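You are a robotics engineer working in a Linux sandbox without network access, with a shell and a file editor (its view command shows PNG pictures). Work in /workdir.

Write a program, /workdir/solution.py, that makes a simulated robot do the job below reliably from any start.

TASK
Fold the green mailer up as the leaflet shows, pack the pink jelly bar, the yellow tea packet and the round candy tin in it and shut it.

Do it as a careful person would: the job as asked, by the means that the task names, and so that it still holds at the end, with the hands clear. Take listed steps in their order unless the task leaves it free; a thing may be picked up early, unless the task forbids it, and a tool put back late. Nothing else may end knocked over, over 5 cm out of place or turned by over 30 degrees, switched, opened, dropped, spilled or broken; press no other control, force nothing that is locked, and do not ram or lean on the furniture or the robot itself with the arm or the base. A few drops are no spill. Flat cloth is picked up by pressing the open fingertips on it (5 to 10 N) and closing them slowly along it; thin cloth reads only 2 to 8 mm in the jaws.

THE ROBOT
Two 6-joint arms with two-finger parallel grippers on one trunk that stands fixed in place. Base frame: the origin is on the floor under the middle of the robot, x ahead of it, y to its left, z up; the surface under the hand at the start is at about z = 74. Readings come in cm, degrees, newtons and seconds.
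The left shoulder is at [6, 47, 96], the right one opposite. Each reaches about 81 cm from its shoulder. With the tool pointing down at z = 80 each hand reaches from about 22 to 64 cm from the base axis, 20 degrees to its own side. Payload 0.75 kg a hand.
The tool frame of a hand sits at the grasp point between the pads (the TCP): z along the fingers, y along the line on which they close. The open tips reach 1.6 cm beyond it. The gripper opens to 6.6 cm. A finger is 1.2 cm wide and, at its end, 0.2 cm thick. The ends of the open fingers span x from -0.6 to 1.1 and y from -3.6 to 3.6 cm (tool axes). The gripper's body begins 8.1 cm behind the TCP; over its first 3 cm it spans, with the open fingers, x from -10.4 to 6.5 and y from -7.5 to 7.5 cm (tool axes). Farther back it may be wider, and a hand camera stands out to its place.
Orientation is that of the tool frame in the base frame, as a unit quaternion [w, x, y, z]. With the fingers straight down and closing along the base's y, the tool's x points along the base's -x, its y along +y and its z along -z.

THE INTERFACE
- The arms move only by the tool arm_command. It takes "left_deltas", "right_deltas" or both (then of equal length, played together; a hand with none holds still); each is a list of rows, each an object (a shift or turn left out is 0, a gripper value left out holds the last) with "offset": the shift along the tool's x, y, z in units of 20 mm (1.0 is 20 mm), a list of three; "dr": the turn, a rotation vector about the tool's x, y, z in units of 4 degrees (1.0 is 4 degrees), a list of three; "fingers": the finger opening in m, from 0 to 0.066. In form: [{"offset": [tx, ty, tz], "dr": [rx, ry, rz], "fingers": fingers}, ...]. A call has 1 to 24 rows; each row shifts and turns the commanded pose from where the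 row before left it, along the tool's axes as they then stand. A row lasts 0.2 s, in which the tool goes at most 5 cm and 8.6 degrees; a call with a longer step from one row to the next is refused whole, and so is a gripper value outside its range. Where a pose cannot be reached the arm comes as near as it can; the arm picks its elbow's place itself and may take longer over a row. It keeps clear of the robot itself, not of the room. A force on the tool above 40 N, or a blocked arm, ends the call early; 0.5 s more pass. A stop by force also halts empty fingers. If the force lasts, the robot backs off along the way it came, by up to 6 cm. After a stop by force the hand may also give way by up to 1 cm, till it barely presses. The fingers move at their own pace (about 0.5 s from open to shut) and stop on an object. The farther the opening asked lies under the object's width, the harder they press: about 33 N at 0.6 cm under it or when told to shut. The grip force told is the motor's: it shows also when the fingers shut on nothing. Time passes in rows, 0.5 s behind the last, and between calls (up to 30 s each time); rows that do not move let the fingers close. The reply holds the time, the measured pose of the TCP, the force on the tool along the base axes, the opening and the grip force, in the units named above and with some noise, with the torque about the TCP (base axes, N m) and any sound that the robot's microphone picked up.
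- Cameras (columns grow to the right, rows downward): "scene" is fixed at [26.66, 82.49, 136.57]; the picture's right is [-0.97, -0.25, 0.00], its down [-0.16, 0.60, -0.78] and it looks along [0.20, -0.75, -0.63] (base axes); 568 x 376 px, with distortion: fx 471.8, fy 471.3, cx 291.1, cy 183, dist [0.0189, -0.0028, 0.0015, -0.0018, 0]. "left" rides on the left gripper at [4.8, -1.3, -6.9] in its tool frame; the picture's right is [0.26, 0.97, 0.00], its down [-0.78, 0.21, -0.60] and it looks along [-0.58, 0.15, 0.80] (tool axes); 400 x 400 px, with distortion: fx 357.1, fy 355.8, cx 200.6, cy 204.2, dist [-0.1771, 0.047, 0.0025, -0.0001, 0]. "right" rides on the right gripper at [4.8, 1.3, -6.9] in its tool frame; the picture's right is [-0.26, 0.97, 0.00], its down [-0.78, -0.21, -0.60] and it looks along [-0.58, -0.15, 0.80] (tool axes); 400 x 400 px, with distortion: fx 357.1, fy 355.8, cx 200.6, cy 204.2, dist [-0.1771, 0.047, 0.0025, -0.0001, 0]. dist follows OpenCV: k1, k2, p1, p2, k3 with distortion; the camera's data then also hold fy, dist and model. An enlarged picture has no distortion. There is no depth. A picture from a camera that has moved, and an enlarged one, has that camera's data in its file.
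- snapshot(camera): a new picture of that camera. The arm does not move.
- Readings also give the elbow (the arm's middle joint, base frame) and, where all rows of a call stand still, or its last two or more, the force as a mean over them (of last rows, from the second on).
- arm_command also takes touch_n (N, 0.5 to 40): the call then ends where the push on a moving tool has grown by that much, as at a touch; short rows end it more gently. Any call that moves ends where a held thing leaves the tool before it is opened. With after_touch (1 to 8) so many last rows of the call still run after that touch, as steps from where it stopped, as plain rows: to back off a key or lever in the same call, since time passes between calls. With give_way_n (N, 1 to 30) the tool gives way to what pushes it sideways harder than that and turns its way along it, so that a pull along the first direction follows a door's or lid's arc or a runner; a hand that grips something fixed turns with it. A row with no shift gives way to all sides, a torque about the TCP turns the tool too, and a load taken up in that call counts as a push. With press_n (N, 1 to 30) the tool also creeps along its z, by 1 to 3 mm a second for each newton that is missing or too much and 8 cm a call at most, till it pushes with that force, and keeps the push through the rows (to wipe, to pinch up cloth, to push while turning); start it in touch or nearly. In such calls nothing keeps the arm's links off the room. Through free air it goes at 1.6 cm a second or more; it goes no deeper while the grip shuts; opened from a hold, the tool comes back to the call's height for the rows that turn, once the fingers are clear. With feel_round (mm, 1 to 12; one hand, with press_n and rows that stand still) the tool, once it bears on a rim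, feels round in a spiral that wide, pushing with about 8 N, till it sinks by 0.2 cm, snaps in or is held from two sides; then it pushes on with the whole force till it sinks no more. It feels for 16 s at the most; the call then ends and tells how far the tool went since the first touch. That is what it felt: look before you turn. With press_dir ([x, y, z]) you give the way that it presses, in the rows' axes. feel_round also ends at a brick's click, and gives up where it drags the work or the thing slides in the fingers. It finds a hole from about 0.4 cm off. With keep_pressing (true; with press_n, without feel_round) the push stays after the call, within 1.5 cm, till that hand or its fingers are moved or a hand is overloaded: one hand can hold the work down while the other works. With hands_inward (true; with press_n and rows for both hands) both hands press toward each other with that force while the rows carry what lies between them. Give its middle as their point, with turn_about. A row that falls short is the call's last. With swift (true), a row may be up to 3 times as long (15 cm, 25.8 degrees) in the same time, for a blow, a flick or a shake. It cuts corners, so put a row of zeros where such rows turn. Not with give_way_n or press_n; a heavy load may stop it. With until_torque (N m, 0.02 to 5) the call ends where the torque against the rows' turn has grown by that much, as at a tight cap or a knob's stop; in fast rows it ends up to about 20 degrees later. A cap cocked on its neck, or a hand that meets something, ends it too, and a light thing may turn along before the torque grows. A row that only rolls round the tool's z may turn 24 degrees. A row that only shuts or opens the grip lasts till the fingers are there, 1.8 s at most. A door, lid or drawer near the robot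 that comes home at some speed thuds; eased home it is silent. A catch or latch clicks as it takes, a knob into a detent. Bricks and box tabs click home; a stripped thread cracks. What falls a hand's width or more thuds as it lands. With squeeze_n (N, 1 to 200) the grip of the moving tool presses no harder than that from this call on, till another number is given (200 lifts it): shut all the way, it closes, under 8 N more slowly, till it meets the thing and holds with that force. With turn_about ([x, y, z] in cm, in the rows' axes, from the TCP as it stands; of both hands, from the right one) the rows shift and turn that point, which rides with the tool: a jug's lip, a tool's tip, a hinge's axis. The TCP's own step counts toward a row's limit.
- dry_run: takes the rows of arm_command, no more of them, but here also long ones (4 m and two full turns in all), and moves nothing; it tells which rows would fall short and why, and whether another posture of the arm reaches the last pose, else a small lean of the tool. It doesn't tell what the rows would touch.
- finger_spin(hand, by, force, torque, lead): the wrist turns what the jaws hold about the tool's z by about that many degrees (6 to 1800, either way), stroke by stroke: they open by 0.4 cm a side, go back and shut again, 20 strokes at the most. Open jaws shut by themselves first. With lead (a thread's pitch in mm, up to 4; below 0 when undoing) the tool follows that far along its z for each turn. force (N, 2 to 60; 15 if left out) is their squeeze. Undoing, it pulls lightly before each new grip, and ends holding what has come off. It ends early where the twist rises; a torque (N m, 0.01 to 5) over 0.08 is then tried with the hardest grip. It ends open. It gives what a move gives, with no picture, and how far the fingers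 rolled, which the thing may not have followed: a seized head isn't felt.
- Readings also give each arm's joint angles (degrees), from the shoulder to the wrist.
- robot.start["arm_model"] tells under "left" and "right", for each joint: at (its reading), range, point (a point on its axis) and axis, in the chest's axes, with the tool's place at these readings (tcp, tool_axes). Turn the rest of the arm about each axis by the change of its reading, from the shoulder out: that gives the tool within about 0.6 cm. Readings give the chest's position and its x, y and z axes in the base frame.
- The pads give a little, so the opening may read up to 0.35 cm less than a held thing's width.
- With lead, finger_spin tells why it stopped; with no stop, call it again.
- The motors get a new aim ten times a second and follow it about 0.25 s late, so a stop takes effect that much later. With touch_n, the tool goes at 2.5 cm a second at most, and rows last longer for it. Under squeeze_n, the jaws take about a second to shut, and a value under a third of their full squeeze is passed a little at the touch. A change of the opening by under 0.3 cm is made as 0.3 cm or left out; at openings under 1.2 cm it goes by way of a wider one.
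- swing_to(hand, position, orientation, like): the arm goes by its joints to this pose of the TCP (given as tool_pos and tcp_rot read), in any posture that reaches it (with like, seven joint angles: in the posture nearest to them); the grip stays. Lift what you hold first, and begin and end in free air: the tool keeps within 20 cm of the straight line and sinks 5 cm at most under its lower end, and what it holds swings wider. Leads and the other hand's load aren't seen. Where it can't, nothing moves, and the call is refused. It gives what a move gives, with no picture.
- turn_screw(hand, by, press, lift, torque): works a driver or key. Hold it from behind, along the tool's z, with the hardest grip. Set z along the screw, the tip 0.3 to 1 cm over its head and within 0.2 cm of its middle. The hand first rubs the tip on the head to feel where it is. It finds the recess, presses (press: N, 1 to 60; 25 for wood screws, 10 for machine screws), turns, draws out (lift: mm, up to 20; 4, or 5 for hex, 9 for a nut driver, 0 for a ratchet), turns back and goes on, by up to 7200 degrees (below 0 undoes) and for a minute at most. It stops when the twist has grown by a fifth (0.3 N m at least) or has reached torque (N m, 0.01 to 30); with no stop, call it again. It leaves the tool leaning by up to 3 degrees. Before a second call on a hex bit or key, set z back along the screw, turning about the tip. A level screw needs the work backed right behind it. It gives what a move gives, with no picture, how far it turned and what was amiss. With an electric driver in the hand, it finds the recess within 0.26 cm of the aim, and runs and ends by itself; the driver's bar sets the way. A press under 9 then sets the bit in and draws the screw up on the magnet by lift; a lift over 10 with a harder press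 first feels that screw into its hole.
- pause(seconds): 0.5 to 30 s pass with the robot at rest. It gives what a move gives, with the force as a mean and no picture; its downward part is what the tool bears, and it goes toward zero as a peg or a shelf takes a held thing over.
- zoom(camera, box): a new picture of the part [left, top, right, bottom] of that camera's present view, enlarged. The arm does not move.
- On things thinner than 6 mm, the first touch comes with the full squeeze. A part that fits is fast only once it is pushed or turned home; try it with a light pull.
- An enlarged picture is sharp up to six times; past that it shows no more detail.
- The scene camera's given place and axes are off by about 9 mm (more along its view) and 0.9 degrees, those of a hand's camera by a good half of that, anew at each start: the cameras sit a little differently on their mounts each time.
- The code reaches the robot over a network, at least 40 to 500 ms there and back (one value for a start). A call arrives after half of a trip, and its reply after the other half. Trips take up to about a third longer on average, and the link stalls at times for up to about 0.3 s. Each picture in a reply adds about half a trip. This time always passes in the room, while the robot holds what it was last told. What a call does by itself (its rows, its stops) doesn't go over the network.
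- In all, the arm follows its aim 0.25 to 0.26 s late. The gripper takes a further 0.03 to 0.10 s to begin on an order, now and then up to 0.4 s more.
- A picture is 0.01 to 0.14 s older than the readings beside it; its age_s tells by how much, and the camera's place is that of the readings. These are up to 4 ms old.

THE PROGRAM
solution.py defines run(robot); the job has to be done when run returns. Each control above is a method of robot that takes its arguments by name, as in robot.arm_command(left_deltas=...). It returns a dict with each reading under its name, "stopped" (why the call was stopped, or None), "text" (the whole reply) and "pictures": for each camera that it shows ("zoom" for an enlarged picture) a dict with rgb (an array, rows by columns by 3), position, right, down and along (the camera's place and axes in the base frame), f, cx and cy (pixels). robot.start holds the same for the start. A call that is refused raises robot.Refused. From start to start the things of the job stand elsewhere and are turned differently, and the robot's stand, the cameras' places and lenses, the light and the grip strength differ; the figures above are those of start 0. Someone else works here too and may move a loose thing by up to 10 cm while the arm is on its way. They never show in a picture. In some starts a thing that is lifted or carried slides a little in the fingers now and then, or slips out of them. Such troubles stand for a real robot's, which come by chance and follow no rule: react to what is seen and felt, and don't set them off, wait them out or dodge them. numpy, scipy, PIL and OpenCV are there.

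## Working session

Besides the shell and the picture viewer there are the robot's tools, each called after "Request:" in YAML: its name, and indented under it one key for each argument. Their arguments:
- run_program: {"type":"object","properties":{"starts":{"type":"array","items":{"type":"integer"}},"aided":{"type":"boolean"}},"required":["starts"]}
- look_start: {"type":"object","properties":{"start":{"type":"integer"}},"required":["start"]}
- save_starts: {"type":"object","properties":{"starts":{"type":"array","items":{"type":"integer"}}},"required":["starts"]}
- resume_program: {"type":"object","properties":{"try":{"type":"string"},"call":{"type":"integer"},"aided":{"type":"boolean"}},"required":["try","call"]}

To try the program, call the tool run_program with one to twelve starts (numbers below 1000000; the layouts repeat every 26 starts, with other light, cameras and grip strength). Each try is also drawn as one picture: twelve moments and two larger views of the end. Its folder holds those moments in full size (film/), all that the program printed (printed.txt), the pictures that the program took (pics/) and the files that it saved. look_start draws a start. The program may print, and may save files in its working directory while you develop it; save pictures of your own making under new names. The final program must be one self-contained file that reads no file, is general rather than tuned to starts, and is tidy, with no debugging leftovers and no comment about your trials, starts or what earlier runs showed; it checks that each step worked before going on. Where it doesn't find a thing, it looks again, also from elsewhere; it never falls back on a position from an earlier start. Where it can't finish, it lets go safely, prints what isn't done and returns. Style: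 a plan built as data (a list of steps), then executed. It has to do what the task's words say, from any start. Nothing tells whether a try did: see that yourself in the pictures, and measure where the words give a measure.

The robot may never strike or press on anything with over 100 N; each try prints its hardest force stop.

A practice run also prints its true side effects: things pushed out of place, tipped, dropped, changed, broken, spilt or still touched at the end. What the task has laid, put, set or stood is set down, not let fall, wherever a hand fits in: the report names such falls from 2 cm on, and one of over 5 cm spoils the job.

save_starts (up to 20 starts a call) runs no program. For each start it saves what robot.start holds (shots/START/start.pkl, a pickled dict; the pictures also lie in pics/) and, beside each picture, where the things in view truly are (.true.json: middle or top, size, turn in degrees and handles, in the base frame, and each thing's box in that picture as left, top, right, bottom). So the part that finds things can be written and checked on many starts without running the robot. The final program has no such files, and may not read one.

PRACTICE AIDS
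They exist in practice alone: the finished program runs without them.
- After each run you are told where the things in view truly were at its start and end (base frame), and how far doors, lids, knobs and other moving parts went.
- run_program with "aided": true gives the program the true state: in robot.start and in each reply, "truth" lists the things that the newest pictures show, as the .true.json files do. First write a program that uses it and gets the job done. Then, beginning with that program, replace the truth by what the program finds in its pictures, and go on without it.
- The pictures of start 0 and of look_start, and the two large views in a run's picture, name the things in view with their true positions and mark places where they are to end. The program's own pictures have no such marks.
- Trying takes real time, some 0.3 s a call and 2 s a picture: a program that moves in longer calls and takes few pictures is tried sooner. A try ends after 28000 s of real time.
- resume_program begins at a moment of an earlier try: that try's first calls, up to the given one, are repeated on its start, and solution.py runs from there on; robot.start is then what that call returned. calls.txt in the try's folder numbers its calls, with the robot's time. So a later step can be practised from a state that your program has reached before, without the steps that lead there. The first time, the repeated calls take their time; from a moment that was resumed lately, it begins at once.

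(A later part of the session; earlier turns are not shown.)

View /workdir/runs/090_start166/film.png

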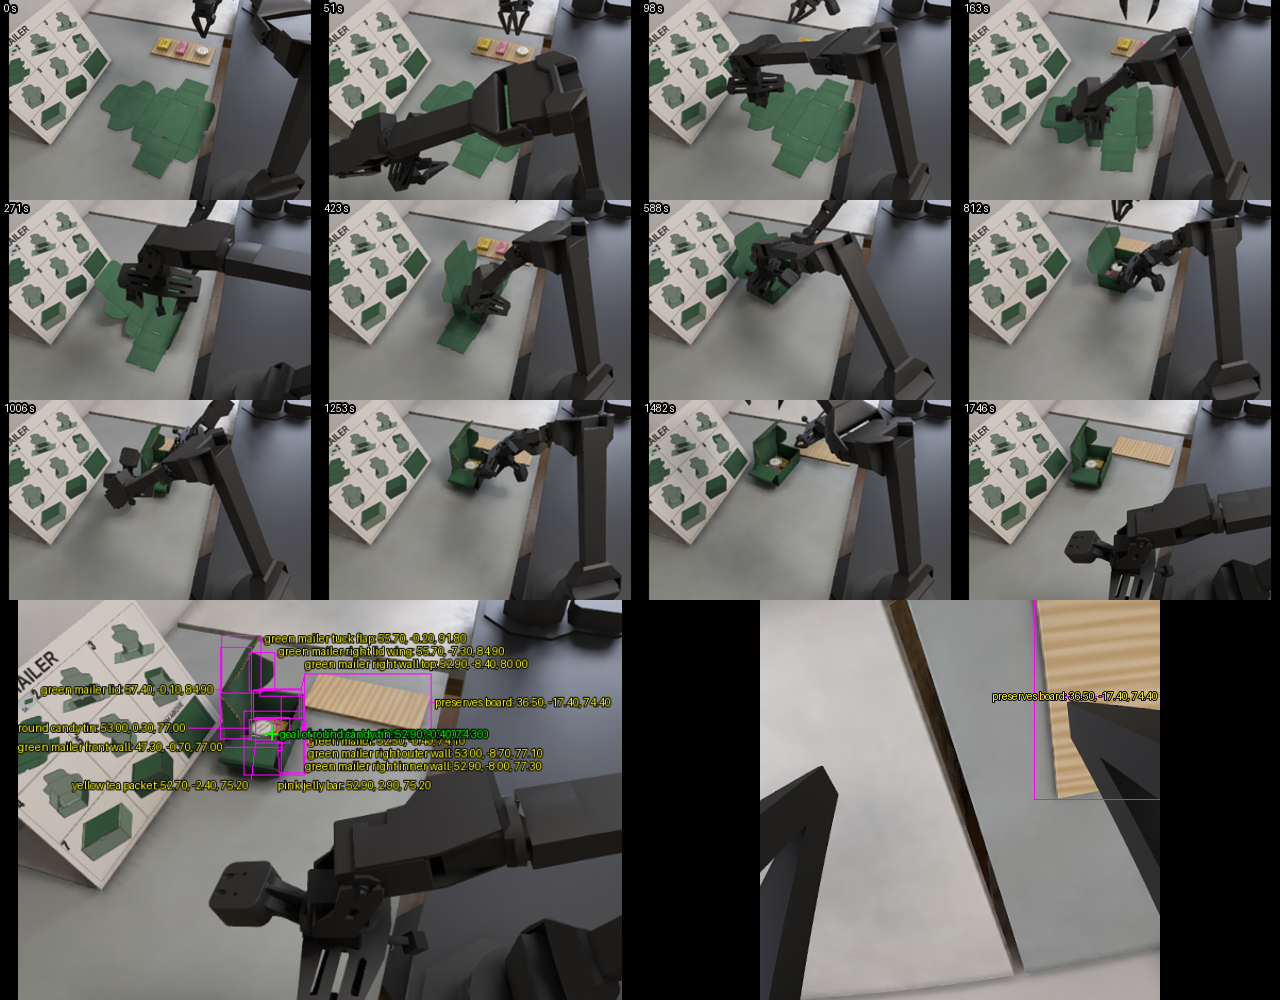

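View /workdir/v/end.png

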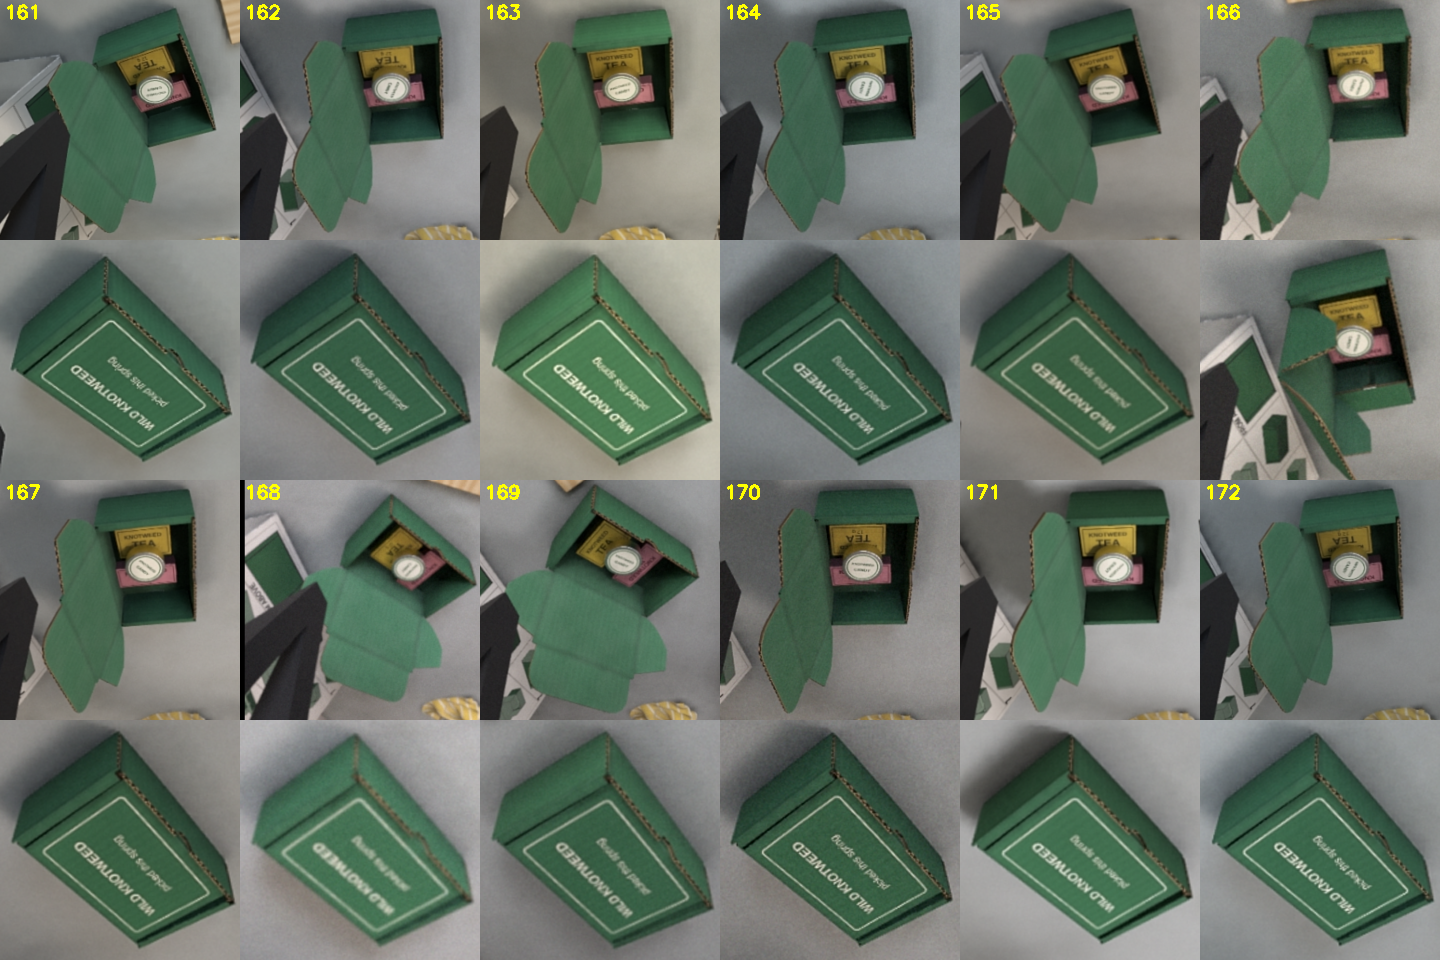

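```bash
cd /workdir && sed -n '1,3p' runs/090_start166/calls.txt | cut -c1-200; wc -l runs/090_start166/calls.txt; ls runs/090_start166/pics | grep png | tr '\n' ' ' | cut -c1-4000; cat mont.py; cat src/dev.py
```

```text
1 0.8 s swing_to
2 1.5 s swing_to
3 1.6 s snapshot
705 runs/090_start166/calls.txt
000_left.png 000_right.png 000_scene.png 003_scene.png 004_left.png 005_right.png 009_left.png 013_right.png 015_left.png 018_right.png 020_left.png 023_right.png 025_left.png 028_right.png 030_left.png 033_right.png 035_left.png 038_right.png 040_left.png 043_right.png 047_left.png 049_right.png 052_left.png 054_right.png 057_left.png 059_right.png 062_left.png 064_right.png 080_left.png 081_right.png 085_right.png 095_left.png 096_right.png 100_right.png 112_left.png 113_right.png 117_left.png 120_left.png 137_left.png 138_right.png 142_right.png 146_left.png 147_right.png 158_right.png 175_left.png 176_right.png 181_left.png 183_left.png 196_left.png 202_right.png 203_left.png 206_right.png 208_right.png 221_right.png 225_right.png 229_right.png 235_left.png 236_right.png 239_right.png 255_left.png 256_right.png 259_right.png 262_right.png 268_right.png 270_right.png 274_left.png 275_right.png 278_right.png 283_right.png 286_left.png 287_right.png 290_left.png 318_left.png 319_right.png 322_right.png 327_left.png 328_right.png 331_right.png 333_right.png 338_left.png 344_right.png 345_left.png 347_right.png 349_right.png 353_right.png 358_left.png 365_right.png 366_left.png 368_right.png 370_right.png 373_right.png 378_left.png 385_right.png 386_left.png 388_right.png 393_right.png 401_right.png 408_right.png 415_right.png 418_left.png 419_right.png 422_left.png 423_right.png 426_left.png 427_right.png 432_left.png 438_left.png 446_left.png 448_left.png 452_left.png 453_right.png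 456_left.png 457_right.png 461_left.png 469_left.png 471_left.png 475_left.png 476_right.png 479_left.png 480_right.png 484_left.png 492_left.png 494_left.png 498_left.png 499_right.png 502_left.png 503_right.png 507_left.png 515_left.png 517_left.png 521_left.png 522_right.png 525_left.png 526_right.png 530_left.png 533_left.png 540_left.png 542_left.png 546_right.png 547_left.png 552_left.png 553_right.png 557_left.png 558_right.png 562_left.png 569_left.png 572_right.png 573_left.png 576_left.png 577_right.png 580_left.png 581_right.png 588_left.png 589_right.png 592_left.png 593_right.png 597_left.png 604_left.png 608_right.png 609_left.png 612_left.png 613_right.png 616_left.png 617_right.png 623_left.png 624_right.png 627_left.png 628_right.png 631_left.png 632_right.png 633_left.png 634_right.png 639_left.png 641_left.png 643_left.png 650_left.png 653_right.png 654_left.png 659_left.png 660_right.png 663_left.png 664_right.png 669_left.png 671_left.png 673_left.png 676_left.png 681_left.png 688_left.png 691_right.png 692_left.png 697_left.png 698_right.png 702_left.png 703_right.png 707_left.png 709_left.png 714_left.png 721_left.png 725_right.png 726_left.png 729_left.png 730_right.png 733_left.png 734_right.png 741_left.png 742_right.png 745_left.png 746_right.png 750_left.png 757_left.png 760_right.png 761_left.png 
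import sys
from PIL import Image, ImageDraw
def mont(files,out,cols=3,scale=1.0,labels=True):
    ims=[Image.open(f).convert('RGB') for f in files]
    w=int(max(i.width for i in ims)*scale);h=int(max(i.height for i in ims)*scale)
    rows=(len(ims)+cols-1)//cols
    W=Image.new('RGB',(w*cols,h*rows))
    for k,(i,f) in enumerate(zip(ims,files)):
        i=i.resize((int(i.width*scale),int(i.height*scale)),Image.LANCZOS)
        if labels: ImageDraw.Draw(i).text((3,3),f.split('/')[-1],fill=(255,0,0))
        W.paste(i,(w*(k%cols),h*(k//cols)))
    W.save(out)
if __name__=='__main__':
    mont(sys.argv[4:],sys.argv[1],int(sys.argv[2]),float(sys.argv[3]))


import glob, pickle, sys, time, traceback
LOG = []
LOCAL = False


class Spy:
    """Development only: records every call."""
    def __init__(self, robot):
        self.r = robot
        self.start = robot.start
        self.Refused = robot.Refused
        self.last = self.newest = robot.start
        self.n = 0
        self.shots = {}

    def __getattr__(self, name):
        def call(**kw):
            r = getattr(self.r, name)(**kw)
            self.n += 1; self.newest = r
            if name != 'dry_run': self.last = {**self.last, **r}
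            if LOCAL: return r
            if name == 'snapshot':
                self.shots[kw['camera']] = {**self.last, 'pictures': r['pictures']}
            with open('text.txt', 'a') as f: print('---', self.n, name, {k: (len(v) if k.endswith('deltas') else v) for k, v in kw.items()}, r.get('stopped'), '\n' + r['text'], file=f)
            return r
        return call


def truth_box(truth):
    th = {t['name']: t for t in truth}
    m = th['green mailer']
    a = np.radians(m['yaw'] + 90)
    return frame(rz(a), [m['centre'][0], m['centre'][1], TABLE_Z])


def angles(truth):
    found = {t['name'][13:]: t['now'] for t in truth if 'now' in t}
    th = {t['name'][13:]: t for t in truth if 'pivot' in t}
    m = [t for t in truth if t['name'] == 'green mailer']
    if m and m[0]['tilt'] < 2:
        B = inverse(truth_box(truth))
        for wall, e, kids in (('back wall', 1, ('lid', 'left back ear', 'right back ear')), ('front wall', -1, ('left front ear', 'right front ear'))):
            P = [apply(B, th[k]['pivot']) for k in kids if k in th]
            if wall not in found and P:
                found[wall] = float(np.mean([np.degrees(np.arctan2(p[2] - 0.15, e * p[0] - 5.15)) for p in P]))
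    return found


def say(*a):
    with open('log.txt', 'a') as f:
        print(*a, file=f)


def detail(*a):
    if LOCAL: return say(*a)
    with open('detail.txt', 'a') as f:
        print(*a, file=f)


def fine_box(truth):
    P = []; Q = []
    ref = {'back wall': (5.15, 0), 'front wall': (-5.15, 0)}
    for n, s in (('left', 1), ('right', -1)):
        ref.update({n + ' outer wall': (0, s * 8.33)})
    for t in truth:
        if t['name'][13:] in ref: P.append(ref[t['name'][13:]]); Q.append(t['pivot'][:2])
    if len(P) < 3:
        return truth_box(truth)
    P = np.array(P); Q = np.array(Q); p = P - P.mean(0); q = Q - Q.mean(0)
    a = np.arctan2((p[:, 0] * q[:, 1] - p[:, 1] * q[:, 0]).sum(), (p * q).sum())
    return frame(rz(a), [*(Q.mean(0) - rz(a)[:2, :2] @ P.mean(0)), 74])


def brief(truth):
    m = [t for t in truth if t['name'] == 'green mailer']
    s = ' '.join(''.join(w[0] for w in k.split()) + f'={v:.0f}' for k, v in sorted(angles(truth).items()) if abs(v) >= 1)
    return (f"{m[0]['centre']} {m[0]['yaw']} t{m[0]['tilt']} " if m else '') + s


def zoom_at(robot, cam, p, size):
    d = np.array(p) - cam['position']; z = d @ cam['along']
    u = cam['cx'] + cam['f'] * d @ cam['right'] / z; v = cam['cy'] + cam['f'] * d @ cam['down'] / z
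    w = size / 2 * cam['f'] / z
    return robot.zoom(camera='scene', box=[int(max(u - w, 0)), int(max(v - w * .66, 0)), int(min(u + w, 568)), int(min(v + w * .66, 376))])


TRUTHNAME = {'front wall': 'front', 'back wall': 'back', 'lid': 'lid', 'flap': 'flap', 'tuck flap': 'flap'}
for s_ in ('left', 'right'):
    TRUTHNAME.update({s_ + ' front ear': s_ + ' front ear', s_ + ' back ear': s_ + ' back ear', s_ + ' lid wing': s_ + ' wing', s_ + ' outer wall': s_ + ' outer', s_ + ' wall top': s_ + ' top', s_ + ' inner wall': s_ + ' inner'})


ITEMNAME = {'jelly bar': 'pink jelly bar', 'tea packet': 'yellow tea packet', 'candy tin': 'round candy tin'}


class Lab(Packer):
    """Development only: logs, records looks, may use the true state, and saves its state for resuming."""
    MODE = 'truth'
    SKIP = ('robot', 'arms', 'newest_view')

    def __init__(self, robot, resume=None):
        np.set_printoptions(precision=2, suppress=True, linewidth=200)
        super().__init__(Spy(robot))
        self.number, self.shift, self.t0 = 0, np.eye(4), time.process_time()
        self.aided = 'truth' in robot.start
        if resume:
            saved = [pickle.load(open(f, 'rb')) for f in glob.glob(f'/workdir/runs/{resume}*/state*.pkl')]
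            state, arms, self.robot.n = min(saved, key=lambda e: abs(e[0]['clock'] - robot.start['time']) + 10 * np.linalg.norm(e[1]['left']['pose'][:3, 3] - robot.start['left_tool_pos']))
            self.__dict__.update({k: v for k, v in state.items() if k not in ('t0', 'aided')})
            for h in HANDS: self.arms[h].__dict__.update({k: v for k, v in arms[h].items()})
            self.arms.take({**robot.start, 'text': ''}) if 'left_tool_pos' in robot.start else None
        else:
            self.cam = {k: v for k, v in robot.start['pictures']['scene'].items() if k != 'rgb'}
        if not LOCAL: pickle.dump(robot.start, open('start.pkl', 'wb'))

    def save(self):
        if LOCAL: return
        if 'left_tool_pos' not in self.robot.newest: self.arms.take(self.robot.pause(seconds=0.5))
        self.clock = self.robot.last['time']
        state = {k: v for k, v in self.__dict__.items() if k not in self.SKIP}
        pickle.dump((state, {h: {k: v for k, v in self.arms[h].__dict__.items() if k != 'kin'} for h in HANDS}, self.robot.n), open(f'state{self.number}.pkl', 'wb'))

    def truth(self):
        """The true state of all that the hands' newest pictures and an enlarged scene picture show."""
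        found = {t['name']: t for r in self.robot.shots.values() if r['time'] == self.robot.last['time'] for t in r.get('truth', [])}
        if not LOCAL: found.update({t['name']: t for t in zoom_at(self.robot, self.cam, self.card_points().mean(axis=0), 46).get('truth', [])})
        else: found = {t['name']: t for t in self.robot.last['truth']}
        return list(found.values())

    def explore(self):
        if not LOCAL:
            super().explore()
            if self.aided:
                self.robot.snapshot(camera='scene'); self.shift = self.box @ inverse(fine_box(self.robot.last['truth']))
                say('miss', self.box[:2, 3] - fine_box(self.robot.last['truth'])[:2, 3], np.degrees(rotvec(self.shift[:3, :3])[2]).round(1))
            say('found', self.place(), self.table_x, self.leaflet_x, self.board[:2, 3], *(np.degrees(self.arms[h].offset).round(1) for h in HANDS))
            return
        t = self.robot.last['truth']; self.box = fine_box(t); b = [x for x in t if 'board' in x['name']][0]
        for h in HANDS: self.arms.settle(h)
        x = self.card_points()[:, 0]
        self.board, self.table_x, self.leaflet_x = standing((*b['centre'][:2], b['yaw'])), min(x.min(), 20), max(59, x.max())
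        self.things['board'] = apply(self.board, slab(BOARD))

    def shot(self, hand):
        if LOCAL: return None
        view = super().shot(hand); view.raw = self.robot.shots[hand]; self.newest_view = view
        return view

    def estimate(self, views, expected):
        prior = self.box, dict(self.folds)
        t = self.truth() if self.aided else []
        if not LOCAL:
            with open('looks.pkl', 'ab') as f:
                pickle.dump(dict(n=self.robot.n, number=self.number, raws={v.hand: v.raw for v in views}, box=prior[0], folds=prior[1], parts=list(expected), expected=expected, fixed=dict(self.fixed), truth=t, shift=self.shift,
                                 staying=set(self.staying), holder=self.holder, by_side=self.style, keys=dict(self.keys)), f)
        true = {TRUTHNAME[k]: v for k, v in angles(t).items()}
        if self.MODE == 'truth':
            self.box = self.shift @ fine_box(t); self.folds.update(expected | true)
            d = inverse(prior[0]) @ self.box
            detail(self.robot.n, 'LOOK', 'moved', d[:2, 3], round(np.degrees(np.arctan2(d[1, 0], d[0, 0])), 1), brief(t))
            return 0
        misfit = super().estimate(views, expected)
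        miss = ''
        if any(x['name'] == 'green mailer' for x in t):
            d = inverse(self.shift @ fine_box(t)) @ self.box
            miss = f"miss {d[:2, 3]} {np.degrees(np.arctan2(d[1, 0], d[0, 0])):.1f} true " + short({k: v or 3 for k, v in true.items() if abs(self.folds[k] - v) > 3})
        detail(self.robot.n, 'LOOK', ''.join(v.hand[0] for v in views), f'm{misfit:.0f}', self.place().round(1), short({k: v for k, v in self.folds.items() if k not in self.fixed}), miss)
        return misfit

    def note(self, view, name, near, span):
        t = [t for t in self.robot.last.get('truth', []) if t['name'] == ITEMNAME[name]]
        if LOCAL:
            self.items[name] = frame(rz(np.radians(t[0]['yaw'])), (*t[0]['centre'][:2], t[0]['centre'][2] - 0.9)); self.things[name] = apply(self.items[name], slab(ITEMS[name]))
            return True
        found = super().note(view, name, near, span)
        with open('items.pkl', 'ab') as f: pickle.dump((self.robot.n, name, near, span, view.raw, t), f)
        P = self.items.get(name)
        detail(self.robot.n, 'ITEM', name, found and (P[:3, 3], round(np.degrees(np.arctan2(P[1, 0], P[0, 0])))), [(x['centre'], x['yaw']) for x in t])
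        return found

    def seen_inside(self, name):
        if LOCAL: return True
        seen = super().seen_inside(name)
        (detail if seen else say)(self.robot.n, 'SEEN', name, seen, round(area_inside(self.placed(self.newest_view), name, self.box), 1))
        return seen

    def grasp(self, name):
        pose, clear, grip = super().grasp(name); detail('GRASP', name, apply(inverse(self.box), pose[:3, 3]), round(clear, 2), grip[:3, 2])
        return pose, clear, grip

    def pack(self, name, ys):
        super().pack(name, ys)
        t = [t for t in self.robot.last.get('truth', []) if t['name'] == ITEMNAME[name]]
        B, P = inverse(self.box) @ self.shift, self.packed[name]
        (say if self.attempt or abs(P[1, 3] - ys[0]) > 1 else detail)(self.robot.n, 'INSIDE', name, P[:3, 3], round(np.degrees(np.arctan2(P[1, 0], P[0, 0]))), 'true', [(apply(B, x['centre']), round(x['yaw'] - self.place()[2]), x.get('tilt')) for x in t])

    def log(self, h, tag=''):
        r = self.robot.last
        w = self.arms[h].width / 2; T = inverse(self.box) @ self.arms[h].true; f = self.keys[h][FINGER] if h in self.keys else 0
        detail(self.robot.n, r['time'], tag, h[0], apply(T, TIP + [0, f * w, 0]), f'lag{np.linalg.norm(T[:3, 3] - key_pose(self.keys[h])[:3, 3]):.1f}', f'w{2*w:.2f}/{r[h + "_gripper_force"]:.0f}', np.round(self.box[:3, :3].T @ self.arms[h].force).astype(int), brief(r.get('truth', [])), r.get('touch', ''), 'CLICK' if 'click' in r['text'] else '')
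        if LOCAL: self.robot.r.snap(f'{self.robot.n} {tag}')

    def follow(self, hand, keys, *a, **kw):
        try: super().follow(hand, keys, *a, **kw)
        except Stopped as e: self.log(hand, 'STOP ' + str(e)); detail(self.robot.last['text'][-400:]); raise
        self.log(hand, 'go')

    def travel(self, hand, k):
        super().travel(hand, k); self.log(hand, 'to')

    def reach(self, hand, pose, opening):
        try: super().reach(hand, pose, opening)
        except Trouble as e: detail(self.robot.n, 'REACH', hand, pose[:3, 3], repr(e)); raise
        if self.robot.last.get('touch'): detail('TOUCH on the way', hand, self.robot.last['touch'])

    def park(self, hand):
        super().park(hand); detail(self.robot.n, 'park', hand)

    def slide(self, place):
        detail('slide', self.place(), '->', place); super().slide(place)

    def drag(self, place, *a):
        detail('drag', self.place(), '->', place); super().drag(place, *a); self.log(a[0][0], 'dragged')

    def why(self, p, moves, limit):
        tight = lambda rows, names: [f'{n}{v[0]:.1f}' for n, v in zip(names.split(), rows) if v[0] < limit]
        return ','.join([h[0] + '.' + n for h in HANDS for n in dict.fromkeys(tight(self.hand_rooms(h, moves, p[None]), 'reach j2 pitch roll body leaflet board' + ' edge dig' * 99))] + ['c.' + n for n in tight(self.card_room(p[None]), 'body leaflet board edge')])

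    def spot(self, moves, *a):
        p, room = super().spot(moves, *a)
        if room < 1: detail('spot', p, f'{room:.1f}', self.why(p, moves, 1))
        return p, room

    def let_all_go(self):
        e = sys.exc_info()[1]
        say('  !', self.robot.n, repr(e)[:150], [f.name for f in traceback.extract_tb(e.__traceback__)[1:4]]); detail('TROUBLE', repr(e))
        super().let_all_go()


def short(folds):
    return ' '.join(''.join(w[0] for w in k.split()) + 'l' * (k == 'flap') + f'={v:.0f}' for k, v in folds.items() if abs(v) >= 3)


def develop(robot, resume=None, first=0, last=99, mode='vision', prepare=None):
    Lab.MODE = 'truth' if LOCAL else mode
    c = Lab(robot, resume); amiss = None
    if prepare: prepare(c)
    try:
        for c.number in range(c.number if resume else first, min(last + 1, len(PLAN))):
            words, *step = PLAN[c.number]; step[0] = getattr(Lab, step[0].__name__)
            c.save(); detail('==', c.number, words); n = c.robot.n
            amiss = carry_out(c, *step)
            say(c.number, f'[{n}]', words[:28], 'FAILED' if amiss else f'x{c.attempt + 1}', f"t={c.robot.last['time']:.0f} cpu={time.process_time() - c.t0:.0f}", c.place().round().astype(int), short({k: c.folds[k] for k in step[2]}))
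            if amiss: break
        else:
            c.number += 1; c.save()
        if last >= len(PLAN) - 1 or amiss:
            for h in HANDS:
                with suppress(Trouble): c.park(h)
        if not LOCAL: say('end', brief(c.truth()) if c.aided else short(c.folds))
    except Exception:
        say(traceback.format_exc()[-900:])
    return c
```

```bash
cd /workdir && P=runs/090_start166/pics; python mont.py v/a.png 6 0.6 $P/415_right.png $P/418_left.png $P/419_right.png $P/422_left.png $P/423_right.png $P/426_left.png $P/427_right.png $P/432_left.png $P/438_left.png $P/446_left.png $P/448_left.png $P/452_left.png $P/453_right.png $P/456_left.png $P/457_right.png $P/461_left.png $P/469_left.png $P/471_left.png $P/475_left.png $P/476_right.png $P/479_left.png $P/480_right.png $P/484_left.png $P/492_left.png; sed -n '330,470p' runs/090_start166/calls.txt | awk '{printf "%s:%s:%s ", $1,$2,substr($4,1,4)}'
```

```text
330:737.9:arm_ 331:738.0:snap 332:742.0:arm_ 333:745.4:arm_ 334:748.1:arm_ 335:749.5:arm_ 336:750.8:arm_ 337:755.2:arm_ 338:755.2:snap 339:755.3:snap 340:759.1:arm_ 341:759.1:snap 342:764.2:arm_ 343:767.5:arm_ 344:770.9:arm_ 345:770.9:snap 346:775.6:arm_ 347:779.6:arm_ 348:782.8:arm_ 349:786.9:arm_ 350:790.3:arm_ 351:794.1:arm_ 352:797.6:arm_ 353:797.7:snap 354:801.8:arm_ 355:805.4:arm_ 356:808.9:arm_ 357:811.8:arm_ 358:815.3:arm_ 359:815.4:snap 360:819.9:arm_ 361:822.5:arm_ 362:823.9:arm_ 363:825.9:arm_ 364:827.6:arm_ 365:831.2:arm_ 366:831.2:snap 367:834.6:arm_ 368:839.7:arm_ 369:839.8:snap 370:839.8:snap 371:844.7:arm_ 372:846.8:arm_ 373:846.8:snap 374:846.9:snap 375:852.0:arm_ 376:854.4:arm_ 377:854.5:snap 378:854.6:snap 379:862.3:arm_ 380:865.8:arm_ 381:868.3:arm_ 382:868.3:snap 383:873.1:arm_ 384:876.5:arm_ 385:879.9:arm_ 386:882.9:arm_ 387:886.2:arm_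 388:886.2:snap 389:891.6:arm_ 390:894.2:arm_ 391:895.5:arm_ 392:897.5:arm_ 393:899.3:arm_ 394:902.8:arm_ 395:902.9:snap 396:906.2:arm_ 397:906.3:snap 398:910.0:arm_ 399:912.5:arm_ 400:917.2:arm_ 401:917.3:snap 402:917.4:snap 403:923.9:arm_ 404:926.3:arm_ 405:926.4:snap 406:926.5:snap 407:937.2:arm_ 408:940.7:arm_ 409:943.2:arm_ 410:943.3:snap 411:948.1:arm_ 412:950.7:arm_ 413:952.0:arm_ 414:954.0:arm_ 415:955.8:arm_ 416:959.7:arm_ 417:959.7:snap 418:963.2:arm_ 419:963.2:snap 420:966.9:arm_ 421:969.4:arm_ 422:974.2:arm_ 423:974.2:snap 424:974.3:snap 425:980.9:arm_ 426:983.4:arm_ 427:983.4:snap 428:983.5:snap 429:994.0:arm_ 430:997.5:arm_ 431:1000.0:arm_ 432:1000.0:snap 433:1005.8:arm_ 434:1008.9:arm_ 435:1010.2:arm_ 436:1012.2:arm_ 437:1013.9:arm_ 438:1017.9:arm_ 439:1017.9:snap 440:1021.3:arm_ 441:1021.3:snap 442:1025.0:arm_ 443:1027.5:arm_ 444:1032.2:arm_ 445:1032.3:snap 446:1032.3:snap 447:1038.9:arm_ 448:1041.4:arm_ 449:1041.4:snap 450:1041.5:snap 451:1051.9:arm_ 452:1055.1:arm_ 453:1057.5:arm_ 454:1057.6:snap 455:1063.1:arm_ 456:1065.7:arm_ 457:1067.1:arm_ 458:1069.0:arm_ 459:1070.8:arm_ 460:1074.5:arm_ 461:1074.6:snap 462:1078.0:arm_ 463:1078.0:snap 464:1083.6:arm_ 465:1086.0:arm_ 466:1090.8:arm_ 467:1090.8:snap 468:1090.9:snap 469:1097.6:arm_ 470:1100.0:arm_ 
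```

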